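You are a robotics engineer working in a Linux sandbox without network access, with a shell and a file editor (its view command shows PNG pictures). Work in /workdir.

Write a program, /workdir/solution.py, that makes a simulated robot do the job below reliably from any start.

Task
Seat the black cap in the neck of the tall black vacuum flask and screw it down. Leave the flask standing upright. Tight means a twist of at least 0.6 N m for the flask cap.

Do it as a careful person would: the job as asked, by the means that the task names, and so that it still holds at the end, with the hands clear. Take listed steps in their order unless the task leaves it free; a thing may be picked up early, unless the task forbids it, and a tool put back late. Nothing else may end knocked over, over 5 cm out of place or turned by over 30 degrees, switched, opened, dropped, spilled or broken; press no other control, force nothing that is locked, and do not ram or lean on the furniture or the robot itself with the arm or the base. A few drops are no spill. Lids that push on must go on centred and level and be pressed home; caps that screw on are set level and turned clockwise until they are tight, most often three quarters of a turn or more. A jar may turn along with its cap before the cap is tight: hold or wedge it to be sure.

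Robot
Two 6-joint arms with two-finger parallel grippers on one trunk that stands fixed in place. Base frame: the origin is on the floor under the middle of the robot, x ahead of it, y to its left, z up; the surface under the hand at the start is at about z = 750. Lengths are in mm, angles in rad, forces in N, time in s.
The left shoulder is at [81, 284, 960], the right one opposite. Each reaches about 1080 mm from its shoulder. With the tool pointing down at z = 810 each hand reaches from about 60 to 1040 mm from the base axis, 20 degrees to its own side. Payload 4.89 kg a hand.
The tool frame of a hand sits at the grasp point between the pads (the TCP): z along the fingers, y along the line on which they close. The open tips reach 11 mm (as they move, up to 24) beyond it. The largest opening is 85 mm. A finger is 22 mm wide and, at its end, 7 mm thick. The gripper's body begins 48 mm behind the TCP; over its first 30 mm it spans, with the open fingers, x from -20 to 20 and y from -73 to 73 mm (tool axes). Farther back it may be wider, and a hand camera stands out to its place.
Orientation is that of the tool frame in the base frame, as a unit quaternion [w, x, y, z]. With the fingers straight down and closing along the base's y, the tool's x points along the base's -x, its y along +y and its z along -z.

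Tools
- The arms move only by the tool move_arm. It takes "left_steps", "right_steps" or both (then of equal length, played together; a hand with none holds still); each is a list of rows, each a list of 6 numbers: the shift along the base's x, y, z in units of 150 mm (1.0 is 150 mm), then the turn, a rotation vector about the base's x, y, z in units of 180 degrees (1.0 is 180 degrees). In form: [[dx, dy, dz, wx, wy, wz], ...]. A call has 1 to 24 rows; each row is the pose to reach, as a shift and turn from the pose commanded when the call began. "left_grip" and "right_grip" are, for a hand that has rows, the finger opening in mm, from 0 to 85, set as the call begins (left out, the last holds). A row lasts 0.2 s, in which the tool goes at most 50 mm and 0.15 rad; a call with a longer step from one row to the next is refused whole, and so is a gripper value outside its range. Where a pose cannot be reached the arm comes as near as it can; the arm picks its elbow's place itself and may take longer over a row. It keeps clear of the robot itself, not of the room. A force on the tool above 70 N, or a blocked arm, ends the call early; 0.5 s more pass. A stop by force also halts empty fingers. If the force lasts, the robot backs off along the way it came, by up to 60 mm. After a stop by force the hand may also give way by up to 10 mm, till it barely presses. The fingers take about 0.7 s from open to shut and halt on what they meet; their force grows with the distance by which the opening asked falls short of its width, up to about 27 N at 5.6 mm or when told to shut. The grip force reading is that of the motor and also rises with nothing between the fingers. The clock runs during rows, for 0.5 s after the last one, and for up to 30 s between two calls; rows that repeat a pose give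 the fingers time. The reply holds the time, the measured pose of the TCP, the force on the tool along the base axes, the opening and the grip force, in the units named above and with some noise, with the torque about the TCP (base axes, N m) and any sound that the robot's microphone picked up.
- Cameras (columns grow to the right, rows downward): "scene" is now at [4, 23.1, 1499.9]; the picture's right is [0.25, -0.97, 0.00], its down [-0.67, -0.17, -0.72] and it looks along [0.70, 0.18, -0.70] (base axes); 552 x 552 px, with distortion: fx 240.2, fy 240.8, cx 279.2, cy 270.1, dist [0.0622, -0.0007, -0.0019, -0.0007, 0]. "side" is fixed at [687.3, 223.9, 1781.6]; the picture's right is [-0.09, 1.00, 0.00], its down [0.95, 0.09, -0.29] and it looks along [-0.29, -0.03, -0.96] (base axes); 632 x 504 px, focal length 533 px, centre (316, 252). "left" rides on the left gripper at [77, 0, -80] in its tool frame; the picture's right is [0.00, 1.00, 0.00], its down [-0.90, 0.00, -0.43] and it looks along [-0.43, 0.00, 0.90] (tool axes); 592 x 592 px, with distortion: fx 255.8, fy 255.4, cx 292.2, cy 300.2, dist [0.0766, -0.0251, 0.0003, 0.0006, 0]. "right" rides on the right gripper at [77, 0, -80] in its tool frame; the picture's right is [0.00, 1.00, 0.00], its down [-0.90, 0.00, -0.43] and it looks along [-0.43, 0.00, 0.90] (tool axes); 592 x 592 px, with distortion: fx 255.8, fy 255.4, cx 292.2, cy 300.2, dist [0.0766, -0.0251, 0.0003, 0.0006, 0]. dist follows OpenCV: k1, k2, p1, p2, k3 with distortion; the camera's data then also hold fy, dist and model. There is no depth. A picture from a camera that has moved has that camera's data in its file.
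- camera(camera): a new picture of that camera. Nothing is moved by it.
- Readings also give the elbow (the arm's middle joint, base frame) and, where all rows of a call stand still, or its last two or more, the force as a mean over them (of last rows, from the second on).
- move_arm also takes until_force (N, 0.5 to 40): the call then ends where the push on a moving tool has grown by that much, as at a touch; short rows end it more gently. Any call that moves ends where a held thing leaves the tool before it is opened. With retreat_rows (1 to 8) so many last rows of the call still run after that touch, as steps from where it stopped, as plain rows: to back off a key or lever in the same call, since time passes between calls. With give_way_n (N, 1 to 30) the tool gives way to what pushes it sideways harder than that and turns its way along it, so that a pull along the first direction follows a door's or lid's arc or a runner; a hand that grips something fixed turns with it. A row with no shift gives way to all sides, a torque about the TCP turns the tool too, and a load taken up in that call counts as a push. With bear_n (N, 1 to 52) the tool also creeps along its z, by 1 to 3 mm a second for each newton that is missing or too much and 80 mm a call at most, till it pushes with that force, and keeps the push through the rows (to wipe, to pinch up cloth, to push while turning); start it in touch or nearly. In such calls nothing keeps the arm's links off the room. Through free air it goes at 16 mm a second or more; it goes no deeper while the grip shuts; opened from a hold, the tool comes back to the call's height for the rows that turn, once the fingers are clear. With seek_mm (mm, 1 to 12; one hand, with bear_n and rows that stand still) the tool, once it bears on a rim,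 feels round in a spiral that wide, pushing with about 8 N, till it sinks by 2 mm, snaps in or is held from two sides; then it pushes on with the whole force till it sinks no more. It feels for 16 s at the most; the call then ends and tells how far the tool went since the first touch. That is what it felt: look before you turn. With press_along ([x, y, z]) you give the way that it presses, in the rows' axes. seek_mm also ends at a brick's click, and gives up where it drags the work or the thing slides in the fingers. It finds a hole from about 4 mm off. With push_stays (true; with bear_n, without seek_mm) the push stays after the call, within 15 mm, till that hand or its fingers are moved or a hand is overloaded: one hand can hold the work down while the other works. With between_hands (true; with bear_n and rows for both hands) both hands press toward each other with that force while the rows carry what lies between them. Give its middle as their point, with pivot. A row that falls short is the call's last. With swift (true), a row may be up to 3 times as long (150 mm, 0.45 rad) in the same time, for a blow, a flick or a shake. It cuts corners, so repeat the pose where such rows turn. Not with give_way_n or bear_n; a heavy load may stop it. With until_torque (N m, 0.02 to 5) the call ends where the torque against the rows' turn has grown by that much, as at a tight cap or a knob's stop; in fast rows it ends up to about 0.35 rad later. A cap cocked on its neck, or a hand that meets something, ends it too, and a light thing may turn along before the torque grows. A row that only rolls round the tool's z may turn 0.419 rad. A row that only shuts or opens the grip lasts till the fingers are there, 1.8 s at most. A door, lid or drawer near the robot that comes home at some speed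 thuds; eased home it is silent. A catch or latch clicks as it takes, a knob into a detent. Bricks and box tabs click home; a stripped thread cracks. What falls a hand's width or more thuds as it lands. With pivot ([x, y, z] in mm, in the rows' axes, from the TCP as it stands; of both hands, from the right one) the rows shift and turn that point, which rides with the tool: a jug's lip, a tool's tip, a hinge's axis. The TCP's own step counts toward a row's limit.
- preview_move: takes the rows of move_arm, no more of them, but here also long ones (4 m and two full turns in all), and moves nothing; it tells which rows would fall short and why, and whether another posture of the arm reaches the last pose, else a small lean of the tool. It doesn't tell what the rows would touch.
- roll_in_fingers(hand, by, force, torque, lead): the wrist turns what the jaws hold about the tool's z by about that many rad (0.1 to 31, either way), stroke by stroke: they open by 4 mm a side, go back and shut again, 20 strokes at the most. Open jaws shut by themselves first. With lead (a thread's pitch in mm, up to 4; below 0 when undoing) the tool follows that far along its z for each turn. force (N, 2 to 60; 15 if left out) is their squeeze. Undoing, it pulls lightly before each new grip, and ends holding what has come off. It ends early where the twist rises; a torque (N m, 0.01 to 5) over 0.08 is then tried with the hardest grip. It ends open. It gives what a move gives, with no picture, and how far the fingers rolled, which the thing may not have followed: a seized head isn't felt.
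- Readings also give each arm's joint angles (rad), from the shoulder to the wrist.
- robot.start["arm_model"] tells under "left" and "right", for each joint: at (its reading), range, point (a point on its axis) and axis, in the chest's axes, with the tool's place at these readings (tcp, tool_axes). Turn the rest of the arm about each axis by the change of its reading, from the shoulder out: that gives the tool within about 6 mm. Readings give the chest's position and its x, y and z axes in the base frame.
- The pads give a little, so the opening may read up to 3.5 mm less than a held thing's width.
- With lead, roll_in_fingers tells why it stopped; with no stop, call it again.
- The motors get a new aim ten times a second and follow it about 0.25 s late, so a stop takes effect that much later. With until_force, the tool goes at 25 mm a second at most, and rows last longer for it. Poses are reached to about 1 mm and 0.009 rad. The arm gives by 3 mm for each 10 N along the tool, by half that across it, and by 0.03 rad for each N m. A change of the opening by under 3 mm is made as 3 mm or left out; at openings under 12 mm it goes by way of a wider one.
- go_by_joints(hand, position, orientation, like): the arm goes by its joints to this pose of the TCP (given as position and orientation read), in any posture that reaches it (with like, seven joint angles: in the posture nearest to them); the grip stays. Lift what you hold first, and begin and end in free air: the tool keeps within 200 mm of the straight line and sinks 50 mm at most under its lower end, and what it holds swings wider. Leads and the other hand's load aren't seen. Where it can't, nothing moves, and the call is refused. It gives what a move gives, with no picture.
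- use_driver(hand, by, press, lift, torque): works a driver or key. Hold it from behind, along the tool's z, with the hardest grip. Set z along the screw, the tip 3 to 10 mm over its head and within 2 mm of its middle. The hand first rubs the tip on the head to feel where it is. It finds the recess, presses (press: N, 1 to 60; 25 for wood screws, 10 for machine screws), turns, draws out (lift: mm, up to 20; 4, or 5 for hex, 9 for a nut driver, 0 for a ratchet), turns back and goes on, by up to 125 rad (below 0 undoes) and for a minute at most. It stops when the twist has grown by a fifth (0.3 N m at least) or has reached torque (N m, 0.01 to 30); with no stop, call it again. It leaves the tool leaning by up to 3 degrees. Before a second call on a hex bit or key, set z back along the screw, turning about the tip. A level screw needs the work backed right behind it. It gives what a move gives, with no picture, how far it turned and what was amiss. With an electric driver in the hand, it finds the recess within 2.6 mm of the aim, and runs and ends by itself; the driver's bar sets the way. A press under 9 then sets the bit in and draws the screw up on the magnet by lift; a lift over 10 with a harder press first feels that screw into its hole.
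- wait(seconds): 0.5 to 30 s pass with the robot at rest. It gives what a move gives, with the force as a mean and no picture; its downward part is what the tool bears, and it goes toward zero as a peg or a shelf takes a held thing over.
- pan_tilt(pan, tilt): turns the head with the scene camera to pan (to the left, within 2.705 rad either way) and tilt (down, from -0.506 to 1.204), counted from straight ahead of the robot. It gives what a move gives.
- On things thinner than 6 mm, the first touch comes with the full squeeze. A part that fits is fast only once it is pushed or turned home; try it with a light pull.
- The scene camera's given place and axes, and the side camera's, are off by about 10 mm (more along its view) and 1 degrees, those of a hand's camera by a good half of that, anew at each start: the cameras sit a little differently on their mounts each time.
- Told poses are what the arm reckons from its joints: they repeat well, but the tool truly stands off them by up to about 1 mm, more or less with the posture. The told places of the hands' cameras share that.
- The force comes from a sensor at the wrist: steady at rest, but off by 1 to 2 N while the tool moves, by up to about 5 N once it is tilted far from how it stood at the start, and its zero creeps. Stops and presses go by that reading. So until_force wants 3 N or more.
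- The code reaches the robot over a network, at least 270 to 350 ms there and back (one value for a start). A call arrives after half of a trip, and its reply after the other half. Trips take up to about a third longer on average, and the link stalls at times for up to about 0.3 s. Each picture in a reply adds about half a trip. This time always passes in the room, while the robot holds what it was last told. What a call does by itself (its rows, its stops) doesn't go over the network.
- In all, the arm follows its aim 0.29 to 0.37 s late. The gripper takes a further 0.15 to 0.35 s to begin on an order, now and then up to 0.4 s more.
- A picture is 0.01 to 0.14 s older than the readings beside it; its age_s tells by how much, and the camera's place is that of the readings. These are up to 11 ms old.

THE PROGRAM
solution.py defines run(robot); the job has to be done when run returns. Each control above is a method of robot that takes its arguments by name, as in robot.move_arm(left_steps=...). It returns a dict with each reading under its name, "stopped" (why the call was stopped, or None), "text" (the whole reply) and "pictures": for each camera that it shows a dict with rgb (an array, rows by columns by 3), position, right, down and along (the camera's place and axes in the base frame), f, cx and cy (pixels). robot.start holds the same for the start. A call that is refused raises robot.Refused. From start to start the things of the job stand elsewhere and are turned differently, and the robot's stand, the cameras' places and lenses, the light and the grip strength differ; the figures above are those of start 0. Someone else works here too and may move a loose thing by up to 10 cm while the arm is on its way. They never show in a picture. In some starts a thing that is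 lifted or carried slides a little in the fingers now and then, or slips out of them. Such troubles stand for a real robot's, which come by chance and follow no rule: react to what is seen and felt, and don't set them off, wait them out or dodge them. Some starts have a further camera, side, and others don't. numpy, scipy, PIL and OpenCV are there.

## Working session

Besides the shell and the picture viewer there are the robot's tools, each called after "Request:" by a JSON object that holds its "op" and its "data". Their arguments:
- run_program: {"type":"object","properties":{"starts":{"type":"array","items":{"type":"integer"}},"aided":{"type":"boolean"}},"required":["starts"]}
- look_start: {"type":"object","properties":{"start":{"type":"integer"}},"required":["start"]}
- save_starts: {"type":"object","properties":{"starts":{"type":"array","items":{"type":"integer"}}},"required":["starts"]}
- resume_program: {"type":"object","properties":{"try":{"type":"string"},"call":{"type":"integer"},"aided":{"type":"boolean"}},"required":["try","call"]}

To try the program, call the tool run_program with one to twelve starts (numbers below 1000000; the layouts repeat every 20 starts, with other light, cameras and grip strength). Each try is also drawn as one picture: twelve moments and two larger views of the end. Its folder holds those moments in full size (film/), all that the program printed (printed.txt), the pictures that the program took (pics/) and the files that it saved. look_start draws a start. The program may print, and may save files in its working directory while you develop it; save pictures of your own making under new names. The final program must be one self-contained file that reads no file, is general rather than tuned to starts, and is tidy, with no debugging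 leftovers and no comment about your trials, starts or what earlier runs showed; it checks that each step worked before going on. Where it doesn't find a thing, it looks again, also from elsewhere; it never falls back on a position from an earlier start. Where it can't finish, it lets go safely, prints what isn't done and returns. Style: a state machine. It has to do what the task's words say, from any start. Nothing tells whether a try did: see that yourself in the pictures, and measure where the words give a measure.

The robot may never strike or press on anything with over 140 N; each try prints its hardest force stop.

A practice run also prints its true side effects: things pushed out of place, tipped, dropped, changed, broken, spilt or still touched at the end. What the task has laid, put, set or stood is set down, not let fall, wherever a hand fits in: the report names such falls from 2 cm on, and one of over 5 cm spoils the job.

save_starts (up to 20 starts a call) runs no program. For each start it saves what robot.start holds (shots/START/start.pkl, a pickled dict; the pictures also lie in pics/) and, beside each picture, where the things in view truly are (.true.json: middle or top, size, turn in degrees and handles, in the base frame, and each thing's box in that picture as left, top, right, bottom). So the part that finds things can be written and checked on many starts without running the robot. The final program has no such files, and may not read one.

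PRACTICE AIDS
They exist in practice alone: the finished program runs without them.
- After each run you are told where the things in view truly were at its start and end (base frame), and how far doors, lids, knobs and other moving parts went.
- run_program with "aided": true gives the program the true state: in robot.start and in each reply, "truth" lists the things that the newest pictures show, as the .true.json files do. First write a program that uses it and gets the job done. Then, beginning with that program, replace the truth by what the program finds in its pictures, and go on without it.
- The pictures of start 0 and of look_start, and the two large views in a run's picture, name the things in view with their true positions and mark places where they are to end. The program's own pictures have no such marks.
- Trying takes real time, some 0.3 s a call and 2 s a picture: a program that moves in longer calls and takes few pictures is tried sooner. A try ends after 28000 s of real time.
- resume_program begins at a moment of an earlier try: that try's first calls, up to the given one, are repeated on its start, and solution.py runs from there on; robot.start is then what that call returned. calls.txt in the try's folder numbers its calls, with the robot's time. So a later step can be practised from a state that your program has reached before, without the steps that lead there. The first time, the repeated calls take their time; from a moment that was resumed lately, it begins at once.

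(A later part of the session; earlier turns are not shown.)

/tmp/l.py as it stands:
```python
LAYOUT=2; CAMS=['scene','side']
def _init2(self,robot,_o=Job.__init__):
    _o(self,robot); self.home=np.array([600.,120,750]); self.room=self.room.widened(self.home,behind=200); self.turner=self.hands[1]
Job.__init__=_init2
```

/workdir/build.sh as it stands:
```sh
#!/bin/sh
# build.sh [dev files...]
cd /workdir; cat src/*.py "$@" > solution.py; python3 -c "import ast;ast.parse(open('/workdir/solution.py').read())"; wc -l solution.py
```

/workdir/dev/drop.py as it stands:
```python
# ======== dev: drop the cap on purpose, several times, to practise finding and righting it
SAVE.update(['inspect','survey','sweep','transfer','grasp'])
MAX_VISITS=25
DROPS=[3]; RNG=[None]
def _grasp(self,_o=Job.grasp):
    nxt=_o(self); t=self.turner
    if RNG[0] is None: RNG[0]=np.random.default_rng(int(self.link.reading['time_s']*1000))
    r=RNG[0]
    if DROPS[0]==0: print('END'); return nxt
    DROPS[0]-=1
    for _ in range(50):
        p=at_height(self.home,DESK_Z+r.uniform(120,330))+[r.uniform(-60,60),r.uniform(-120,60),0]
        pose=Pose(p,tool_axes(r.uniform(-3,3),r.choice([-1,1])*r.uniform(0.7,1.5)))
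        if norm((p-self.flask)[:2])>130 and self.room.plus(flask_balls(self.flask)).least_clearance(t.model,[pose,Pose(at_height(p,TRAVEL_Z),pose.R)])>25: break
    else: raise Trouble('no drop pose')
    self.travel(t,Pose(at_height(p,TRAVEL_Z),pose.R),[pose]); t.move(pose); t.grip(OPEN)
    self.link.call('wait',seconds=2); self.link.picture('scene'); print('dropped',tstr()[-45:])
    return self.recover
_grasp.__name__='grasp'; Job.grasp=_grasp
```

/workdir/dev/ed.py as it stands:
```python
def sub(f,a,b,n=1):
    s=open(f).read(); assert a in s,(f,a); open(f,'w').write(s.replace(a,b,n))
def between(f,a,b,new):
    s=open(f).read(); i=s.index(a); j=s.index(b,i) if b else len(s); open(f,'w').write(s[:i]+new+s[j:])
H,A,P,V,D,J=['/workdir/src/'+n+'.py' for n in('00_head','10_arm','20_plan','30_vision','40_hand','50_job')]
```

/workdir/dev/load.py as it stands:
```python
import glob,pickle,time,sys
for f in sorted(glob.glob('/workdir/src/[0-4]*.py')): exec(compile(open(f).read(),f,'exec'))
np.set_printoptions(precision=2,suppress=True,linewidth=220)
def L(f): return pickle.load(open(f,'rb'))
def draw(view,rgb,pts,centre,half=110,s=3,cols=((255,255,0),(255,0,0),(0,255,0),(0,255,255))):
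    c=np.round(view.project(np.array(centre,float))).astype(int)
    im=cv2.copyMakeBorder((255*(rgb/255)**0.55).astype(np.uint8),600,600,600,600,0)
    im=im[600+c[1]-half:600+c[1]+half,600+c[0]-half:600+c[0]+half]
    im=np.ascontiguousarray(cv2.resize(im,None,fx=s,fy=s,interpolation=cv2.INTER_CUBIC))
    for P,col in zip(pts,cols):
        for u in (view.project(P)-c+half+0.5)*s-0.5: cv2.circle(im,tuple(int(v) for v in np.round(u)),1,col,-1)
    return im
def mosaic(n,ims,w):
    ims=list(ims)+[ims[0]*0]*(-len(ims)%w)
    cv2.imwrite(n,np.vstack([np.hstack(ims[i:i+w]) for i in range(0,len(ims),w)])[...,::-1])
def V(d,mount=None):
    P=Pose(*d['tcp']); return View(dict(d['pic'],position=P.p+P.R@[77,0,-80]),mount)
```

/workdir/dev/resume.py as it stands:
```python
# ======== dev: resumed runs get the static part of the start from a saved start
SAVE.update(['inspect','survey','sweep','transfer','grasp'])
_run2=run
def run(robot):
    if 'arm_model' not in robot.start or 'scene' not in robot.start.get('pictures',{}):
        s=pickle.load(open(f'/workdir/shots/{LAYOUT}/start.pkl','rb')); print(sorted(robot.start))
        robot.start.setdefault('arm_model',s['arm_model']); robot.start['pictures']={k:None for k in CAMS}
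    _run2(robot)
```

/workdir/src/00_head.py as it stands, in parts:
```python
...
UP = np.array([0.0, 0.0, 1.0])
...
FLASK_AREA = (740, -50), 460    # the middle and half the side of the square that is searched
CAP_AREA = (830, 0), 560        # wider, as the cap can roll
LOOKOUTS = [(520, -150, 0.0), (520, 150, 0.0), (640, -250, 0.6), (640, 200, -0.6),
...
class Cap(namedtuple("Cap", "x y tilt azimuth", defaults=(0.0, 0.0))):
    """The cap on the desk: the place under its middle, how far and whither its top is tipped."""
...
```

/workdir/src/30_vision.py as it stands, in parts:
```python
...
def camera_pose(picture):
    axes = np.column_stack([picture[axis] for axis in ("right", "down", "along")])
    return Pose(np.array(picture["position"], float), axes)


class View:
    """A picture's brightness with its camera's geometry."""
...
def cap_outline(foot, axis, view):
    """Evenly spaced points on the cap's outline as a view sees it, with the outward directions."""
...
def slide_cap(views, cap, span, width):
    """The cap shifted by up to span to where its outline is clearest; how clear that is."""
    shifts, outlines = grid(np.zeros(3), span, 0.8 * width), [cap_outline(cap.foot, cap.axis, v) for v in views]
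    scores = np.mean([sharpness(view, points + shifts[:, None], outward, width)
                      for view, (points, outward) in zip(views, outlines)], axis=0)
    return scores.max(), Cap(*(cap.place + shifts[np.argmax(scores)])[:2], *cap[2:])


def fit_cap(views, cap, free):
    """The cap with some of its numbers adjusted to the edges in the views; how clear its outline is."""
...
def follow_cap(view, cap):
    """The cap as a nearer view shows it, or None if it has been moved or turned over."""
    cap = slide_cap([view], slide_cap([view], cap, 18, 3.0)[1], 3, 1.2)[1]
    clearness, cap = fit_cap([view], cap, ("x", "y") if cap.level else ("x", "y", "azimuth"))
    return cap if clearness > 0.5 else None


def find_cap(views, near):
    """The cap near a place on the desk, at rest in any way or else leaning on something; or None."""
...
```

Request:
{"op": "resume_program", "data": {"try": "030_start162", "call": 164, "aided": true}}

```text
start 162: the program ran to its end; ended at 3236 s after 1326 calls; force stops 0; side effects: flask/cap tipped; picture: runs/033_start162/film.png
truly, at the start (base frame, mm): vacuum flask middle [691.0, -197.0, 897.0], turned -116.0 degrees
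truly, at the end (base frame, mm): vacuum flask middle [691.0, -197.0, 897.0], turned -116.0 degrees; used paper cup middle [940.0, 690.0, 1281.0], turned 160.0 degrees; flask cap middle [776.0, 473.0, 773.0], turned -7.0 degrees; large notepad middle [500.0, 740.0, 1236.0], turned 174.0 degrees
fer: the cap no longer lies under the hand
transfer: the cap no longer lies under the hand
transfer: the cap no longer lies under the hand
transfer: the cap no longer lies under the hand
transfer: the cap no longer lies under the hand
transfer: the cap no longer lies under the hand
transfer: the cap no longer lies under the hand
transfer: the cap no longer lies under the hand
transfer: the cap no longer lies under the hand
transfer: the cap no longer lies under the hand
transfer: the cap no longer lies under the hand
transfer: the cap no longer lies under the hand
transfer: the cap no longer lies under the hand
transfer: the cap no longer lies under the hand
transfer: the cap no longer lies under the hand
transfer: the cap no longer lies under the hand
transfer: the cap no longer lies under the hand
transfer: the cap no longer lies under the hand
transfer: the cap no longer lies under the hand
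transfer: the cap no longer lies under the hand
transfer: the cap no longer lies under the hand
transfer: the cap no longer lies under the hand
transfer: the cap no longer lies under the hand
transfer: the cap no longer lies under the hand
Not done: the cap is neither seated on the flask nor screwed down.
surv pinp cali insp assi pinp cali insp assi tran reco surv pinp insp assi tran reco surv pinp insp assi tran reco surv pinp insp assi tran reco surv pinp insp assi tran reco surv pinp insp assi tran reco surv pinp insp assi tran reco surv pinp insp assi tran reco surv pinp insp assi tran reco surv pinp insp assi tran reco surv pinp insp assi tran reco surv pinp insp assi tran reco surv pinp insp assi tran reco surv pinp insp assi tran reco surv pinp insp assi tran reco surv pinp insp assi tran reco surv pinp insp assi tran reco surv pinp insp assi tran reco surv pinp insp assi tran reco surv pinp insp assi tran reco surv pinp insp assi tran reco surv pinp insp assi tran reco surv pinp insp assi tran reco surv pinp insp assi tran reco surv pinp insp assi tran reco surv pinp insp assi tran reco surv pinp insp assi tran reco surv pinp insp assi tran reco surv pinp insp assi tran reco surv pinp insp assi tran reco surv pinp insp assi tran reco surv pinp insp assi tran reco surv pinp insp assi tran reco surv pinp insp assi tran reco surv pinp insp assi tran reco surv pinp insp assi tran reco surv pinp insp assi tran reco surv pinp insp assi tran reco surv pinp insp assi tran reco surv give 3236.0 va [691.0, -197.0, 897.0] y-116.0 t0 cap [776.0, 473.0, 773.0] y-7.0 t180
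```

```bash
cd /workdir && ls runs/033_start162/*transfer*pkl | sort -t/ -k3 -n | head -4; cat > /tmp/t.py <<'E'
import sys
sys.path.insert(0,'/workdir/dev')
from load import *
fs=sorted(glob.glob('runs/033_start162/*transfer*pkl'),key=lambda f:int(f.split('/')[-1].split('_')[0]))[:3]
ims=[]
for f in fs:
    d=L(f); v=View(dict(d['pic'],position=d['tcp'][0]+camera_pose(d['pic']).R@d['camera_at']),d['mount'])
    cap=Cap(776,473,np.pi); c=slide_cap([v], slide_cap([v], cap, 18, 3.0)[1], 3, 1.2)[1]; r=fit_cap([v],c,('x','y')); print(f,d['tcp'][0],r)
    ims.append(draw(v,d['pic']['rgb'],[cap_outline(cap.foot,cap.axis,v)[0][::2],cap_outline(r[1].foot,r[1].axis,v)[0][::2]],cap.place,140,2))
mosaic('/tmp/m.png',ims,3)
E
python3 /tmp/t.py
```

```text
runs/033_start162/30_transfer_left.pkl
runs/033_start162/31_transfer_left.pkl
runs/033_start162/32_transfer_left.pkl
runs/033_start162/41_transfer_left.pkl
runs/033_start162/30_transfer_left.pkl [ 776.7  473.  1122.8] (np.float32(0.58795404), Cap(x=np.float64(775.9352159184899), y=np.float64(473.2811078937229), tilt=3.141592653589793, azimuth=0.0))
runs/033_start162/31_transfer_left.pkl [776.6 472.1 907.4] (np.float32(0.59178036), Cap(x=np.float64(775.5254832500818), y=np.float64(472.707297579569), tilt=3.141592653589793, azimuth=0.0))
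runs/033_start162/32_transfer_left.pkl [775.8 472.6 837.3] (np.float32(0.3429895), Cap(x=np.float64(773.1549342696886), y=np.float64(470.51758007940333), tilt=3.141592653589793, azimuth=0.0))
```

View /tmp/m.png

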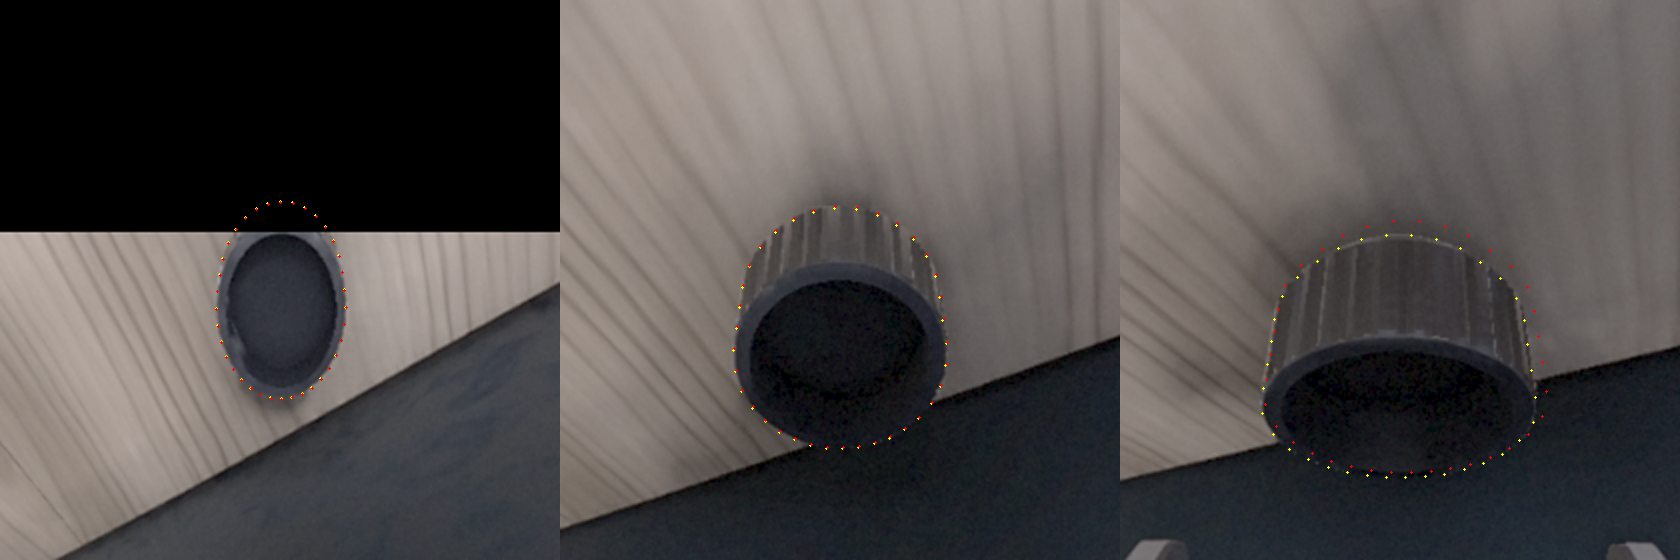

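```bash
cd /workdir && python3 - <<'E'
import sys; sys.path.insert(0,'dev')
from ed import *
between(V,'def follow_cap','def find_cap','''def follow_cap(view, cap):
    """The cap as a nearer view shows it, or None if it has been moved or turned over.

    A faint outline, as against something dark, only confirms the place known before.
    """
    seen = slide_cap([view], slide_cap([view], cap, 18, 3.0)[1], 3, 1.2)[1]
    clearness, seen = fit_cap([view], seen, ("x", "y") if cap.level else ("x", "y", "azimuth"))
    if clearness > 0.5:
        return seen
    return cap if clearness > 0.25 and norm(seen.place - cap.place) < 7 else None


''')
E
./build.sh dev/harness.py /tmp/l.py dev/resume.py
```

```text
1413 solution.py
```

Request:
{"op": "resume_program", "data": {"try": "030_start162", "call": 164, "aided": true}}

```text
start 162: the program ran to its end; ended at 1045 s after 360 calls; force stops 0; side effects: none; picture: runs/034_start162/film.png
truly, at the start (base frame, mm): vacuum flask middle [691.0, -197.0, 897.0], turned -116.0 degrees
truly, at the end (base frame, mm): vacuum flask middle [690.0, -198.0, 897.0], turned -118.0 degrees; flask cap middle [690.0, -198.0, 1046.0], turned 23.0 degrees
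['arm_model', 'chest axes', 'chest position', 'head pan, tilt', 'left_contact_force', 'left_elbow', 'left_grip_force', 'left_grip_width', 'left_joint angles', 'left_mean force', 'left_orientation', 'left_position', 'left_wrist_torque', 'pictures', 'right_contact_force', 'right_elbow', 'right_grip_force', 'right_grip_width', 'right_joint angles', 'right_mean force', 'right_orientation', 'right_position', 'right_wrist_torque', 'stopped', 'text', 'time_s', 'truth']
transfer: the left hand was stopped in row 5 (left hand): the held thing left the tool
transfer: the left hand was stopped in row 3 (left hand): the held thing left the tool
transfer: the right hand was stopped in row 8 (right hand): the held thing left the tool
aim: the left hand was stopped in row 4 (left hand): the held thing left the tool
The cap turned by 351 degrees and bore 0.91 N m.
Done: the cap is screwed tight and the flask stands upright.
surv pinp cali insp assi pinp cali insp assi tran reco surv pinp insp assi tran reco surv pinp insp assi tran reco surv pinp insp assi gras aim reco surv pinp insp assi gras aim seat hold scre rele chec 1044.0 va [690.0, -198.0, 897.0] y-118.0 t0 cap [690.0, -198.0, 1046.0] y23.0 t0
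```

```bash
cd /workdir && sed -i 's/^MAX_VISITS=25//' dev/drop.py && ./build.sh dev/harness.py dev/drop.py
```

```text
1420 solution.py
```

Request:
{"op": "run_program", "data": {"starts": [175,183,190,186,174,192,164,178], "aided": true}}

```text
start 175: the program ran to its end; ended at 1116 s after 515 calls; force stops 0; side effects: flask/cap was dropped, not set down; picture: runs/035_start175/film.png
truly, at the start (base frame, mm): vacuum flask middle [521.0, -95.0, 897.0], turned 61.0 degrees
truly, at the end (base frame, mm): vacuum flask middle [521.0, -95.0, 897.0], turned 48.0 degrees; flask cap middle [521.0, -95.0, 1046.0], turned 77.0 degrees
dropped 61.0 t0 cap [704.0, 23.0, 773.0] y-180.0 t180
dropped y61.0 t0 cap [723.0, -245.0, 773.0] y0.0 t180
dropped 61.0 t0 cap [600.0, 109.0, 775.0] y-53.0 t139
END
The cap turned by 362 degrees and bore 0.81 N m.
Done: the cap is screwed tight and the flask stands upright.
surv pinp cali insp assi gras reco surv pinp insp assi tran insp assi tran insp assi pinp cali insp assi gras reco surv pinp insp assi tran insp assi tran insp assi gras reco surv pinp insp assi tran insp assi gras aim seat hold scre rele chec 1115.3 va [521.0, -95.0, 897.0] y48.0 t0 cap [521.0, -95.0, 1046.0] y77.0 t0

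start 183: the program ran to its end; ended at 1306 s after 626 calls; force stops 0; side effects: flask/cap was dropped, not set down; picture: runs/035_start183/film.png
truly, at the start (base frame, mm): vacuum flask middle [472.0, -5.0, 897.0], turned 69.0 degrees
truly, at the end (base frame, mm): vacuum flask middle [472.0, -5.0, 897.0], turned 70.0 degrees; flask cap middle [472.0, -5.0, 1046.0], turned 128.0 degrees
dropped ] y69.0 t0 cap [540.0, 25.0, 773.0] y-27.0 t0
A view is left out: the right hand cannot leave the way
A view is left out: the right hand cannot leave the way
A view is left out: the right hand cannot leave the way
A view is left out: the right hand cannot leave the way
A view is left out: the right hand cannot leave the way
A view is left out: the right hand cannot leave the way
dropped y70.0 t0 cap [509.0, 155.0, 773.0] y84.0 t180
dropped 70.0 t0 cap [653.0, 69.0, 773.0] y-155.0 t180
END
The cap turned by 348 degrees and bore 0.84 N m.
Done: the cap is screwed tight and the flask stands upright.
surv pinp cali insp assi gras reco surv swee pinp insp swee pinp insp assi gras reco surv swee pinp insp assi tran insp assi pinp cali insp assi tran insp assi gras reco surv pinp insp assi tran insp assi tran insp assi gras aim seat hold scre rele chec 1305.4 va [472.0, -5.0, 897.0] y70.0 t0 cap [472.0, -5.0, 1046.0] y128.0 t0

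start 190: the program ran to its end; ended at 1149 s after 527 calls; force stops 0; side effects: none; picture: runs/035_start190/film.png
truly, at the start (base frame, mm): vacuum flask middle [609.0, 4.0, 897.0], turned 165.0 degrees
truly, at the end (base frame, mm): vacuum flask middle [609.0, 4.0, 897.0], turned 152.0 degrees; flask cap middle [609.0, 4.0, 1046.0], turned -70.0 degrees
dropped 165.0 t0 cap [445.0, 154.0, 773.0] y68.0 t180
transfer: there is no clear way for the left hand
grasp: no drop pose
grasp: no drop pose
END
The cap turned by 360 degrees and bore 0.82 N m.
Done: the cap is screwed tight and the flask stands upright.
surv pinp cali insp assi gras reco surv swee pinp insp assi tran insp assi tran reco surv pinp insp swee pinp insp assi tran insp assi tran insp assi gras reco surv pinp insp assi gras reco surv pinp insp assi gras aim seat hold scre rele chec 1148.7 va [609.0, 4.0, 897.0] y152.0 t0 cap [609.0, 4.0, 1046.0] y-70.0 t0

start 186: the program ran to its end; ended at 685 s after 371 calls; force stops 0; side effects: flask/cap tipped; flask/cap on the floor; picture: runs/035_start186/film.png
truly, at the start (base frame, mm): vacuum flask middle [425.0, -176.0, 897.0], turned -40.0 degrees
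truly, at the end (base frame, mm): vacuum flask middle [425.0, -176.0, 897.0], turned -40.0 degrees
truly, parts that move: laptop lid turns from 0 (shut) to 115 (open) degrees: 115.5 at the start, 115.5 to 115.5 on the way, 115.5 at the end
grasp: the right hand was stopped in row 14 (right hand): the held thing left the tool
The flask and its cap were not both found on the desk.
Not done: the cap is neither seated on the flask nor screwed down.
surv pinp cali insp assi gras reco surv swee pinp insp swee pinp insp swee pinp insp swee give 684.4 va [425.0, -176.0, 897.0] y-40.0 t0 cap [360.0, -127.0, 786.0] y-27.0 t14

start 174: the program ran to its end; ended at 1299 s after 614 calls; force stops 0; side effects: flask/cap was dropped, not set down; picture: runs/035_start174/film.png
truly, at the start (base frame, mm): vacuum flask middle [685.0, -319.0, 897.0], turned 29.0 degrees; wide lead plug middle [600.0, -419.0, 754.0], turned 90.0 degrees; flask cap middle [650.0, 120.0, 773.0], turned 90.0 degrees
truly, at the end (base frame, mm): vacuum flask middle [684.0, -320.0, 897.0], turned 26.0 degrees; flask cap middle [684.0, -320.0, 1046.0], turned -81.0 degrees; wide lead plug middle [600.0, -419.0, 754.0], turned 90.0 degrees
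dropped ] y29.0 t0 cap [528.0, 199.0, 773.0] y20.0 t0
grasp: the right hand was stopped in row 7 (right hand): the held thing left the tool
grasp: the right hand was stopped in row 9 (right hand): the held thing left the tool
dropped .0 t0 cap [592.0, -202.0, 775.0] y-118.0 t139
grasp: the right hand was stopped in row 8 (right hand): the held thing left the tool
dropped 9.0 t0 cap [711.0, -174.0, 773.0] y-89.0 t180
END
The cap turned by 353 degrees and bore 0.94 N m.
Done: the cap is screwed tight and the flask stands upright.
surv pinp cali insp assi gras reco surv pinp insp assi gras reco surv swee pinp insp assi tran insp assi tran insp assi gras reco surv pinp insp assi gras reco surv pinp insp assi tran insp assi gras reco surv pinp insp assi gras reco surv pinp insp assi tran insp assi tran insp assi gras aim seat hold scre rele chec 1298.5 va [684.0, -320.0, 897.0] y26.0 t0 cap [684.0, -320.0, 1046.0] y-81.0 t0

start 192: the program ran to its end; ended at 653 s after 365 calls; force stops 0; side effects: flask/cap tipped; flask/cap on the floor; picture: runs/035_start192/film.png
truly, at the start (base frame, mm): vacuum flask middle [791.0, 100.0, 897.0], turned -113.0 degrees
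truly, at the end (base frame, mm): vacuum flask middle [791.0, 100.0, 897.0], turned -113.0 degrees
dropped 113.0 t0 cap [629.0, 122.0, 1034.0] y78.0 t67
A view is left out: the right hand cannot leave the way
A view is left out: the right hand cannot leave the way
A view is left out: the right hand cannot leave the way
A view is left out: the right hand cannot leave the way
A view is left out: the right hand cannot leave the way
A view is left out: the right hand cannot leave the way
A view is left out: the right hand cannot leave the way
A view is left out: the right hand cannot leave the way
A view is left out: the right hand cannot leave the way
The flask and its cap were not both found on the desk.
Not done: the cap is neither seated on the flask nor screwed down.
surv swee pinp cali insp assi gras reco surv swee pinp insp swee pinp insp swee pinp insp swee give 652.7 va [791.0, 100.0, 897.0] y-113.0 t0 cap [629.0, 122.0, 1034.0] y78.0 t67

start 164: the program ran to its end; ended at 1060 s after 503 calls; force stops 0; side effects: none; picture: runs/035_start164/film.png
truly, at the start (base frame, mm): vacuum flask middle [448.0, -127.0, 897.0], turned 53.0 degrees
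truly, at the end (base frame, mm): vacuum flask middle [448.0, -126.0, 897.0], turned 50.0 degrees; flask cap middle [448.0, -126.0, 1046.0], turned -158.0 degrees
dropped 3.0 t0 cap [454.0, 257.0, 773.0] y-120.0 t180
transfer: the right hand was stopped in row 4 (right hand): the held thing left the tool
dropped y53.0 t0 cap [712.0, -47.0, 773.0] y43.0 t180
transfer: the right hand was stopped in row 17 (right hand): the held thing left the tool
dropped y53.0 t0 cap [642.0, 74.0, 773.0] y118.0 t180
transfer: the right hand was stopped in row 3 (right hand): the held thing left the tool
END
The cap turned by 351 degrees and bore 0.82 N m.
Done: the cap is screwed tight and the flask stands upright.
surv pinp cali insp assi gras reco surv pinp insp assi tran insp assi tran reco surv swee pinp insp assi gras reco surv pinp insp assi tran reco surv pinp insp assi gras reco surv pinp insp assi tran insp assi tran reco surv pinp insp assi gras aim seat hold scre rele chec 1059.0 va [448.0, -126.0, 897.0] y50.0 t0 cap [448.0, -126.0, 1046.0] y-158.0 t0

start 178: the program ran to its end; ended at 1036 s after 504 calls; force stops 0; side effects: flask/cap was dropped, not set down; picture: runs/035_start178/film.png
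truly, at the start (base frame, mm): vacuum flask middle [589.0, -13.0, 897.0], turned 177.0 degrees
truly, at the end (base frame, mm): vacuum flask middle [589.0, -13.0, 897.0], turned 174.0 degrees; flask cap middle [589.0, -13.0, 1046.0], turned -153.0 degrees
dropped 77.0 t0 cap [654.0, 144.0, 773.0] y-14.0 t180
dropped  y177.0 t0 cap [833.0, -19.0, 773.0] y99.0 t0
dropped 177.0 t0 cap [685.0, 73.0, 773.0] y-21.0 t180
END
The cap turned by 351 degrees and bore 0.90 N m.
Done: the cap is screwed tight and the flask stands upright.
surv pinp cali insp assi gras reco surv swee pinp insp assi tran insp assi tran insp assi pinp cali insp assi gras reco surv pinp insp assi gras reco surv pinp insp assi tran insp assi tran insp assi gras aim seat hold scre rele chec 1035.3 va [589.0, -13.0, 897.0] y174.0 t0 cap [589.0, -13.0, 1046.0] y-153.0 t0
```

```bash
cd /workdir; for r in 183 192; do grep -n -E "STATE|cpu" runs/035_start$r/log.txt | sed -n 17,26p | cut -c1-230; done; grep -n -E "TROUBLE|STATE trans" -A3 runs/035_start190/log.txt | sed -n 1,40p | cut -c1-200
```

```text
92:STATE sweep va [472.0, -5.0, 897.0] y69.0 t0 cap [540.0, 25.0, 773.0] y-27.0 t0
129:  cpu 8.1 flask [ 472.  -14. 1045.] cap [600.9  120.05   0.     0.  ] leads [(526, 32), (310, -560), (950, -528)] off None lean 0.0 left None turned 0.0
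130:STATE pinpoint va [472.0, -5.0, 897.0] y69.0 t0 cap [540.0, 25.0, 773.0] y-27.0 t0
134:  cpu 0.5 flask [ 472.96   -4.93 1045.  ] cap [600.9  120.05   0.     0.  ] leads [(526, 32), (310, -560), (950, -528)] off None lean 0.0 left None turned 0.0
135:STATE inspect va [472.0, -5.0, 897.0] y69.0 t0 cap [540.0, 25.0, 773.0] y-27.0 t0
146:  cpu 5.7 flask [ 472.96   -4.93 1045.  ] cap None leads [(526, 32), (310, -560), (950, -528)] off None lean 0.0 left None turned 0.0
147:STATE sweep va [472.0, -5.0, 897.0] y69.0 t0 cap [540.0, 25.0, 773.0] y-27.0 t0
185:  cpu 7.8 flask [ 472.  -14. 1045.] cap None leads [(534, 32), (310, -560), (950, -528), (376, 17), (388, -68), (462, -113), (544, -83), (571, 0), (523, 71), (436, 79)] off None lean 0.0 left None turned 0.0
186:STATE pinpoint va [472.0, -5.0, 897.0] y69.0 t0 cap [540.0, 25.0, 773.0] y-27.0 t0
190:  cpu 0.4 flask [ 472.76   -5.04 1045.  ] cap None leads [(534, 32), (310, -560), (950, -528), (376, 17), (388, -68), (462, -113), (544, -83), (571, 0), (523, 71), (436, 79)] off None lean 0.0 left None turned 0.0
121:STATE survey va [791.0, 100.0, 897.0] y-113.0 t0 cap [629.0, 122.0, 1034.0] y78.0 t67
128:  cpu 1.7 flask [ 816.   90. 1045.] cap [600.54 170.05   0.     0.  ] leads [] off None lean 0.0 left None turned 0.0
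129:STATE sweep va [791.0, 100.0, 897.0] y-113.0 t0 cap [629.0, 122.0, 1034.0] y78.0 t67
166:  cpu 7.7 flask [ 776.   90. 1045.] cap [600.54 170.05   0.     0.  ] leads [(318, -520), (926, -464)] off None lean 0.0 left None turned 0.0
167:STATE pinpoint va [791.0, 100.0, 897.0] y-113.0 t0 cap [629.0, 122.0, 1034.0] y78.0 t67
171:  cpu 0.5 flask [ 790.78  100.63 1045.  ] cap [600.54 170.05   0.     0.  ] leads [(318, -520), (926, -464)] off None lean 0.0 left None turned 0.0
172:STATE inspect va [791.0, 100.0, 897.0] y-113.0 t0 cap [629.0, 122.0, 1034.0] y78.0 t67
182:  cpu 5.0 flask [ 790.78  100.63 1045.  ] cap None leads [(318, -520), (926, -464)] off None lean 0.0 left None turned 0.0
183:STATE sweep va [791.0, 100.0, 897.0] y-113.0 t0 cap [629.0, 122.0, 1034.0] y78.0 t67
221:  cpu 7.5 flask [ 776.   90. 1045.] cap None leads [(318, -520), (926, -464), (680, 121), (692, 35), (766, -9), (848, 20), (875, 103), (827, 175), (740, 183)] off None lean 0.0 left None turned 0.0
149:STATE transfer va [609.0, 4.0, 897.0] y165.0 t0 cap [445.0, 154.0, 773.0] y68.0 t180
150-   226.1 move l n10 [442.2, 152.0, 1122.6] w85.1 g0.1 F[-0.4, 1.7, 0.0] T[-0.19, 0.0, -0.16] 
151-   227.3 move l n1 [442.2, 152.0, 1122.6] w85.1 g0.1 F[-0.6, 1.8, 0.2] T[-0.2, -0.01, -0.16] 
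152-   228.6 wait l n0 [442.2, 152.0, 1122.6] w85.1 g0.1 F[-0.7, 1.8, 0.2] T[-0.2, -0.01, -0.17] 
--
186:STATE transfer va [609.0, 4.0, 897.0] y165.0 t0 cap [488.0, 223.0, 773.0] y20.0 t180
187-   316.9 move l n21 [488.9, 220.3, 1126.0] w85.1 g0.0 F[0.7, 0.4, -0.2] T[-0.04, 0.13, -0.03] 
188-   318.1 move l n1 [488.9, 220.4, 1126.1] w85.1 g0.1 F[0.6, 0.3, -0.4] T[-0.03, 0.1, -0.02] 
189-   319.4 wait l n0 [488.9, 220.4, 1126.1] w85.1 g0.0 F[0.6, 0.3, -0.2] T[-0.03, 0.1, -0.02] 
--
203:TROUBLE there is no clear way for the left hand
204-  cpu 22.2 flask [ 609.38    4.53 1045.  ] cap [494.83 227.87  90.    32.55] leads [(492, 223)] off None lean 0.0 left None turned 0.0
205-STATE recover va [609.0, 4.0, 897.0] y165.0 t0 cap [486.0, 222.0, 852.0] y20.0 t179
206-   374.7 move l n9 [490.4, 225.0, 1121.3] w61.6 g28.7 F[0.2, -0.3, -1.3] T[0.04, 0.05, 0.0] 
--
295:STATE transfer va [609.0, 4.0, 897.0] y165.0 t0 cap [487.0, 223.0, 773.0] y20.0 t180
296-   531.4 move l n18 [484.2, 216.5, 1122.6] w85.1 g0.0 F[0.6, 3.8, 0.4] T[-0.4, 0.15, -0.07] 
297-   532.6 move l n1 [484.3, 216.5, 1122.5] w85.1 g0.1 F[0.5, 3.8, 0.1] T[-0.39, 0.12, -0.09] 
298-   534.0 wait l n0 [484.3, 216.5, 1122.5] w85.1 g0.1 F[0.7, 3.9, 0.3] T[-0.41, 0.15, -0.07] 
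--
330:STATE transfer va [609.0, 4.0, 897.0] y165.0 t0 cap [602.0, 197.0, 775.0] y4.0 t139
331-   602.9 move l n13 [602.7, 197.4, 1122.7] w85.1 g0.0 F[0.1, 3.0, 0.2] T[-0.35, 0.07, -0.17] 
332-   604.0 move l n1 [602.8, 197.5, 1122.6] w85.1 g0.1 F[-0.2, 3.0, 0.2] T[-0.35, 0.02, -0.19] 
333-   605.4 wait l n0 [602.8, 197.5, 1122.6] w85.1 g0.1 F[-0.4, 3.3, 0.2] T[-0.38, 0.0, -0.23] 
```

```bash
cd /workdir && sed -n 165,186p runs/035_start190/log.txt | cut -c1-200; sed -n 206,240p runs/035_start190/log.txt | grep -E "STATE|pic|cpu"| cut -c1-200; cat dev/tcap.py | head -40
```

```text
   260.5 move l n4 [450.0, 153.5, 857.5] w61.6 g28.7 F[-0.5, 1.3, -0.4] T[-0.14, -0.02, -0.13] 
   277.8 move l n24 [529.3, 199.0, 855.9] w61.6 g28.9 F[3.9, 1.8, -0.4] T[-0.12, 0.28, 0.41] 
   280.4 move l n3 [530.2, 198.1, 820.8] w61.6 g28.6 F[3.6, 1.9, -0.3] T[-0.12, 0.28, 0.39] 
   283.9 move l n16 [529.6, 199.0, 779.2] w61.6 g28.7 F[3.6, 2.2, 1.3] T[-0.14, 0.24, 0.41] STOP stopped in row 13 (left hand): the force on the tool changed
   285.5 move l n1 [529.6, 199.0, 779.2] w85.1 g0.2 F[3.4, 2.0, 0.2] T[-0.12, 0.28, 0.4] 
   289.0 move l n4 [530.0, 199.0, 839.5] w85.1 g0.0 F[3.4, 2.1, 0.0] T[-0.09, 0.29, 0.38] 
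   291.8 move l n9 [529.8, 199.2, 1120.8] w85.1 g0.0 F[3.8, 2.0, 0.0] T[-0.1, 0.34, 0.41] 
  cpu 12.7 flask [ 609.38    4.53 1045.  ] cap [446.73 153.16 139.   194.53] leads [(529, 198)] off None lean 0.0 left None turned 0.0
STATE inspect va [609.0, 4.0, 897.0] y165.0 t0 cap [488.0, 223.0, 773.0] y20.0 t180
   295.7 move l n14 [350.3, 108.0, 1121.1] w85.1 g0.1 F[0.1, -0.2, -0.4] T[0.0, 0.04, 0.01] 
   297.1 wait l n0 [350.4, 108.0, 1120.9] w85.1 g0.0 F[0.1, -0.5, -0.4] T[0.05, 0.02, 0.0] 
  pic 51 left va [609.0, 4.0, 897.0] y165.0 t0 cap [488.0, 223.0, 773.0] y20.0 t180
   300.3 move l n8 [439.5, -70.9, 1120.7] w85.1 g0.0 F[0.3, -0.2, -0.5] T[0.03, 0.06, -0.03] 
   301.6 wait l n0 [439.4, -70.7, 1120.7] w85.1 g0.2 F[0.0, -0.4, -0.6] T[0.05, 0.02, -0.03] 
  pic 52 left va [609.0, 4.0, 897.0] y165.0 t0 cap [488.0, 223.0, 773.0] y20.0 t180
   305.3 move l n10 [529.8, 199.2, 1121.5] w85.1 g0.0 F[0.2, -0.7, -0.4] T[0.09, 0.01, 0.0] 
   306.6 wait l n0 [529.8, 199.0, 1121.5] w85.1 g0.1 F[0.0, -0.8, -0.2] T[0.1, -0.03, 0.0] 
  pic 53 left va [609.0, 4.0, 897.0] y165.0 t0 cap [488.0, 223.0, 773.0] y20.0 t180
  cpu 4.6 flask [ 609.38    4.53 1045.  ] cap [492.21 223.35  90.    37.91] leads [(492, 223)] off None lean 0.0 left None turned 0.0
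STATE assign_hands va [609.0, 4.0, 897.0] y165.0 t0 cap [488.0, 223.0, 773.0] y20.0 t180
  cpu 0.2 flask [ 609.38    4.53 1045.  ] cap [492.21 223.35  90.    37.91] leads [(492, 223)] off None lean 0.0 left None turned 0.0
STATE transfer va [609.0, 4.0, 897.0] y165.0 t0 cap [488.0, 223.0, 773.0] y20.0 t180
  cpu 0.1 flask [ 609.38    4.53 1045.  ] cap [494.83 227.87  90.    32.55] leads [(492, 223)] off None lean 0.0 left None turned 0.0
STATE survey va [609.0, 4.0, 897.0] y165.0 t0 cap [487.0, 223.0, 773.0] y20.0 t180
  pic 57 scene va [609.0, 4.0, 897.0] y165.0 t0 cap [487.0, 223.0, 773.0] y20.0 t180
  pic 58 side va [609.0, 4.0, 897.0] y165.0 t0 cap [487.0, 223.0, 773.0] y20.0 t180
  pic 59 left va [609.0, 4.0, 897.0] y165.0 t0 cap [487.0, 223.0, 773.0] y20.0 t180
  pic 60 right va [609.0, 4.0, 897.0] y165.0 t0 cap [487.0, 223.0, 773.0] y20.0 t180
  cpu 1.5 flask [ 608.    2. 1045.] cap [494.83 227.87  90.    32.55] leads [(478, 216)] off None lean 0.0 left None turned 0.0
STATE pinpoint va [609.0, 4.0, 897.0] y165.0 t0 cap [487.0, 223.0, 773.0] y20.0 t180
  pic 61 left va [609.0, 4.0, 897.0] y165.0 t0 cap [487.0, 223.0, 773.0] y20.0 t180
  cpu 0.5 flask [ 609.25    4.37 1045.  ] cap [494.83 227.87  90.    32.55] leads [(478, 216)] off None lean 0.0 left None turned 0.0
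STATE inspect va [609.0, 4.0, 897.0] y165.0 t0 cap [487.0, 223.0, 773.0] y20.0 t180
  pic 62 left va [609.0, 4.0, 897.0] y165.0 t0 cap [487.0, 223.0, 773.0] y20.0 t180
  pic 63 left va [609.0, 4.0, 897.0] y165.0 t0 cap [487.0, 223.0, 773.0] y20.0 t180
  pic 64 left va [609.0, 4.0, 897.0] y165.0 t0 cap [487.0, 223.0, 773.0] y20.0 t180
  cpu 4.7 flask [ 609.25    4.37 1045.  ] cap None leads [(478, 216)] off None lean 0.0 left None turned 0.0
STATE sweep va [609.0, 4.0, 897.0] y165.0 t0 cap [487.0, 223.0, 773.0] y20.0 t180
import sys,re,os; sys.path.insert(0,'/workdir/dev')
from load import *
def groups(pat):
    out=[]
    for run in sorted(glob.glob(pat)):
        fs=sorted(glob.glob(run+'/*_inspect_*.pkl'),key=lambda f:int(os.path.basename(f).split('_')[0]))
        k=0
        while k+3<=len(fs):
            n=[int(os.path.basename(f).split('_')[0]) for f in fs[k:k+3]]
            if n[2]-n[0]!=2: k+=1; continue
            ds=[L(f) for f in fs[k:k+3]]; k+=3
            t=ds[2]['truth'].get('flask cap'); lead=ds[2].get('lead')
            if lead is None:
                lead=at_height(ds[2]['tcp'][0],DESK_Z)
                if t is None or norm((lead-t['centre'])[:2])>45: lead=np.array([997,-519,750.])
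            ok=t is not None and norm((lead-t['centre'])[:2])<45
            out.append((run[-12:]+':%d'%n[0],ds,lead,t if ok else None))
    return out
if __name__=='__main__':
  import load; load.DEBUG=1
  G=groups('/workdir/runs/'+sys.argv[1]); ims=[]; nf=0
  for name,ds,lead,t in G:
    vs=[V(d,d['mount']) for d in ds]
    if t is None:
        nf+=1
        if nf>int(sys.argv[2]): continue
    print(name[-8:],'%3s'%(t['tilt'] if t else '---'),end=' | '); t0=time.time()
    cap=find_cap(vs,lead); print('->',cap and round(np.degrees(cap.tilt)),t and cap and (cap.place-t['centre'])[:2].round(1),'%.1fs'%(time.time()-t0))
    if t is None: ims+=[draw(v,d['pic']['rgb'],[],lead+23*UP,half=50,s=2) for v,d in zip(vs,ds)]
  if ims: mosaic('/tmp/m.png',ims,6)
```

```bash
cd /workdir && cat > /tmp/t.py <<'E'
import sys
sys.path.insert(0,'/workdir/dev')
from load import *
def VV(d): return View(dict(d['pic'],position=d['tcp'][0]+camera_pose(d['pic']).R@d['camera_at']),d['mount'])
ims=[]
for ns in((51,52,53),(62,63,64)):
    ds=[L(f'runs/035_start190/{n}_inspect_left.pkl') for n in ns]; vs=[VV(d) for d in ds]
    cap=Cap(487.5,223,np.pi); print(fit_cap(vs,cap,('x','y')),ds[0]['mount'],ds[0]['leads'])
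    got=find_cap(vs,ds[0]['leads'][0]); print(got, got and fit_cap(vs,got,('x','y')))
    near=ds[0]['leads'][0]; print([slide_cap(vs, Cap(*near[:2], tilt), 40, 4.0) for tilt in (0.0, np.pi)])
    for v,d in zip(vs,ds): ims.append(draw(v,d['pic']['rgb'],[cap_outline(cap.foot,cap.axis,v)[0][::2]],cap.place+20*UP,50,4))
mosaic('/tmp/m.png',ims,3)
E
python3 /tmp/t.py
```

```text
(np.float32(0.5626089), Cap(x=np.float64(487.1934636349572), y=np.float64(221.65717239300147), tilt=3.141592653589793, azimuth=0.0)) [-7.32  2.48  3.81 -8.92 -0.33  6.4 ] [array([529.94, 198.77, 750.  ])]
Cap(x=np.float64(492.2063033260926), y=np.float64(223.34964979954202), tilt=np.float64(1.5707963267948966), azimuth=np.float64(0.6616549018235823)) (np.float32(0.6156029), Cap(x=np.float64(491.86512708818003), y=np.float64(224.41966415009648), tilt=np.float64(1.5707963267948966), azimuth=np.float64(0.6616549018235823)))
[(np.float32(0.84866685), Cap(x=np.float64(489.9430226295151), y=np.float64(222.77259529300431), tilt=0.0, azimuth=0.0)), (np.float32(0.81639725), Cap(x=np.float64(489.9430226295151), y=np.float64(219.57259529300433), tilt=3.141592653589793, azimuth=0.0))]
(np.float32(0.5691567), Cap(x=np.float64(487.0332741612908), y=np.float64(221.64121162944687), tilt=3.141592653589793, azimuth=0.0)) [-7.32  2.48  3.81 -8.92 -0.33  6.4 ] [array([478., 216., 750.])]
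None None
[(np.float32(0.86621326), Cap(x=np.float64(489.20000000000005), y=np.float64(224.00000000000006), tilt=0.0, azimuth=0.0)), (np.float32(0.89478534), Cap(x=np.float64(486.00000000000006), y=np.float64(217.60000000000002), tilt=3.141592653589793, azimuth=0.0))]
```

View /tmp/m.png

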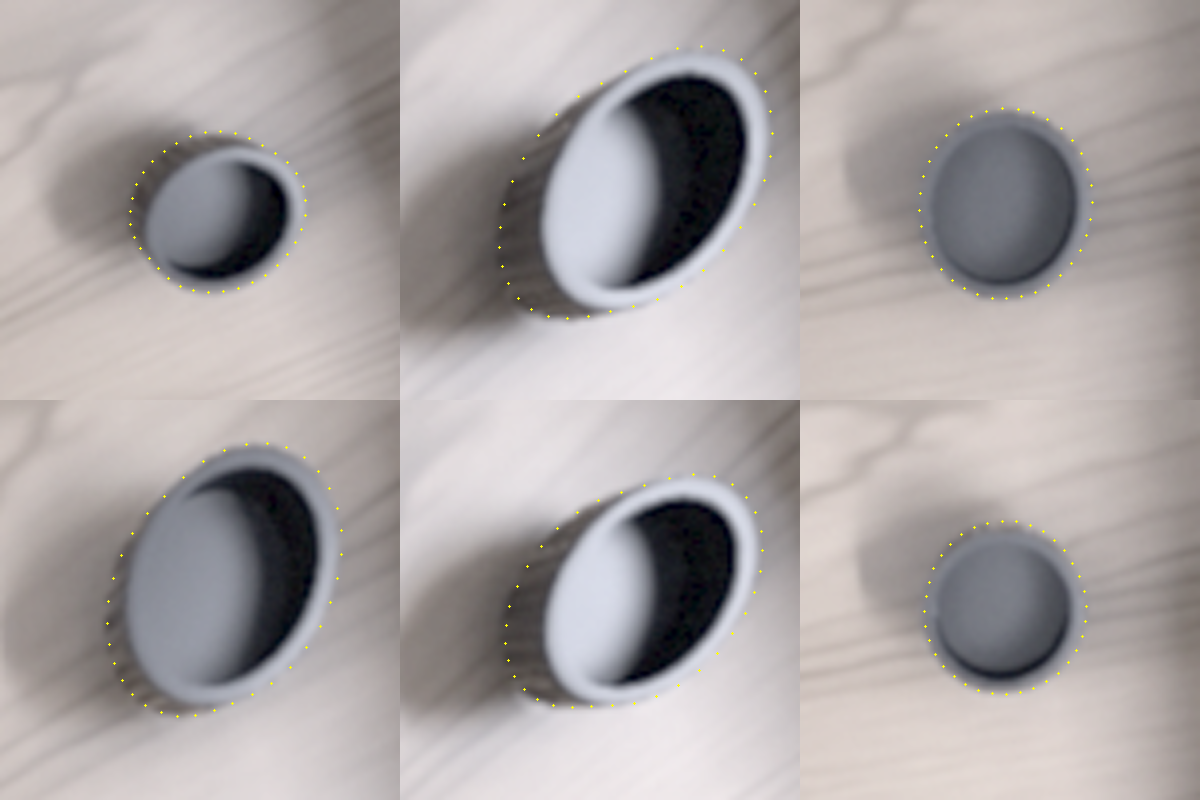

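```bash
cd /workdir && sed -i 's/^CAP_AREA = (830, 0), 560  /CAP_AREA = (830, 30), 528 /' src/00_head.py && ./build.sh && awk 'length>104{print FILENAME": "FNR" ("length") "$0}' src/*.py
```

```text
1361 solution.py
src/20_plan.py: 35 (113)     return [hold_pose(flask, heading, back, HOLD_ENTRY_Z + rise) for back, rise in ((160, 110), (90, 0), (0, 0))]
src/30_vision.py: 68 (106)     weights = np.maximum(rise - 0.7 * height[:, None], 0) * (abs(steps - steps[peak, None]) <= 1.5) + 1e-9
src/30_vision.py: 116 (106)     """For each place on the desk, direction by direction, whether a dark blob of the cap's size shows."""
src/30_vision.py: 191 (112)     return points, unit(np.cross(np.roll(points, -1, axis=0) - np.roll(points, 1, axis=0), points - view.place))
src/30_vision.py: 196 (116)     rise = view.sample(view.project(points + width * outward)) - view.sample(view.project(points - width * outward))
src/30_vision.py: 221 (112)     shifts, outlines = grid(np.zeros(3), span, 0.8 * width), [cap_outline(cap.foot, cap.axis, v) for v in views]
src/50_job.py: 28 (112)         views = [View(self.link.picture(name)) for name in self.fixed_cameras] + [hand.look() for hand in hands]
src/50_job.py: 34 (106)         """Take the flask's rough place and leads for the cap from some views, if the flask stands out."""
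src/50_job.py: 63 (116)         for pose in plan_views(self.turner.model, self.room, self.flask, [(0, (70, 0, 190)), (0.8, (100, 0, 150))]):
src/50_job.py: 106 (111)         self.travel(turner, shifted(pose, (LIFT if turner.pose.p[2] > RIM_Z else LOW_LIFT) * UP), way_up(pose))
src/50_job.py: 362 (111)                     print(f"The cap turned by {np.degrees(self.turned):.0f} degrees and bore {twist:.2f} N m.")
```

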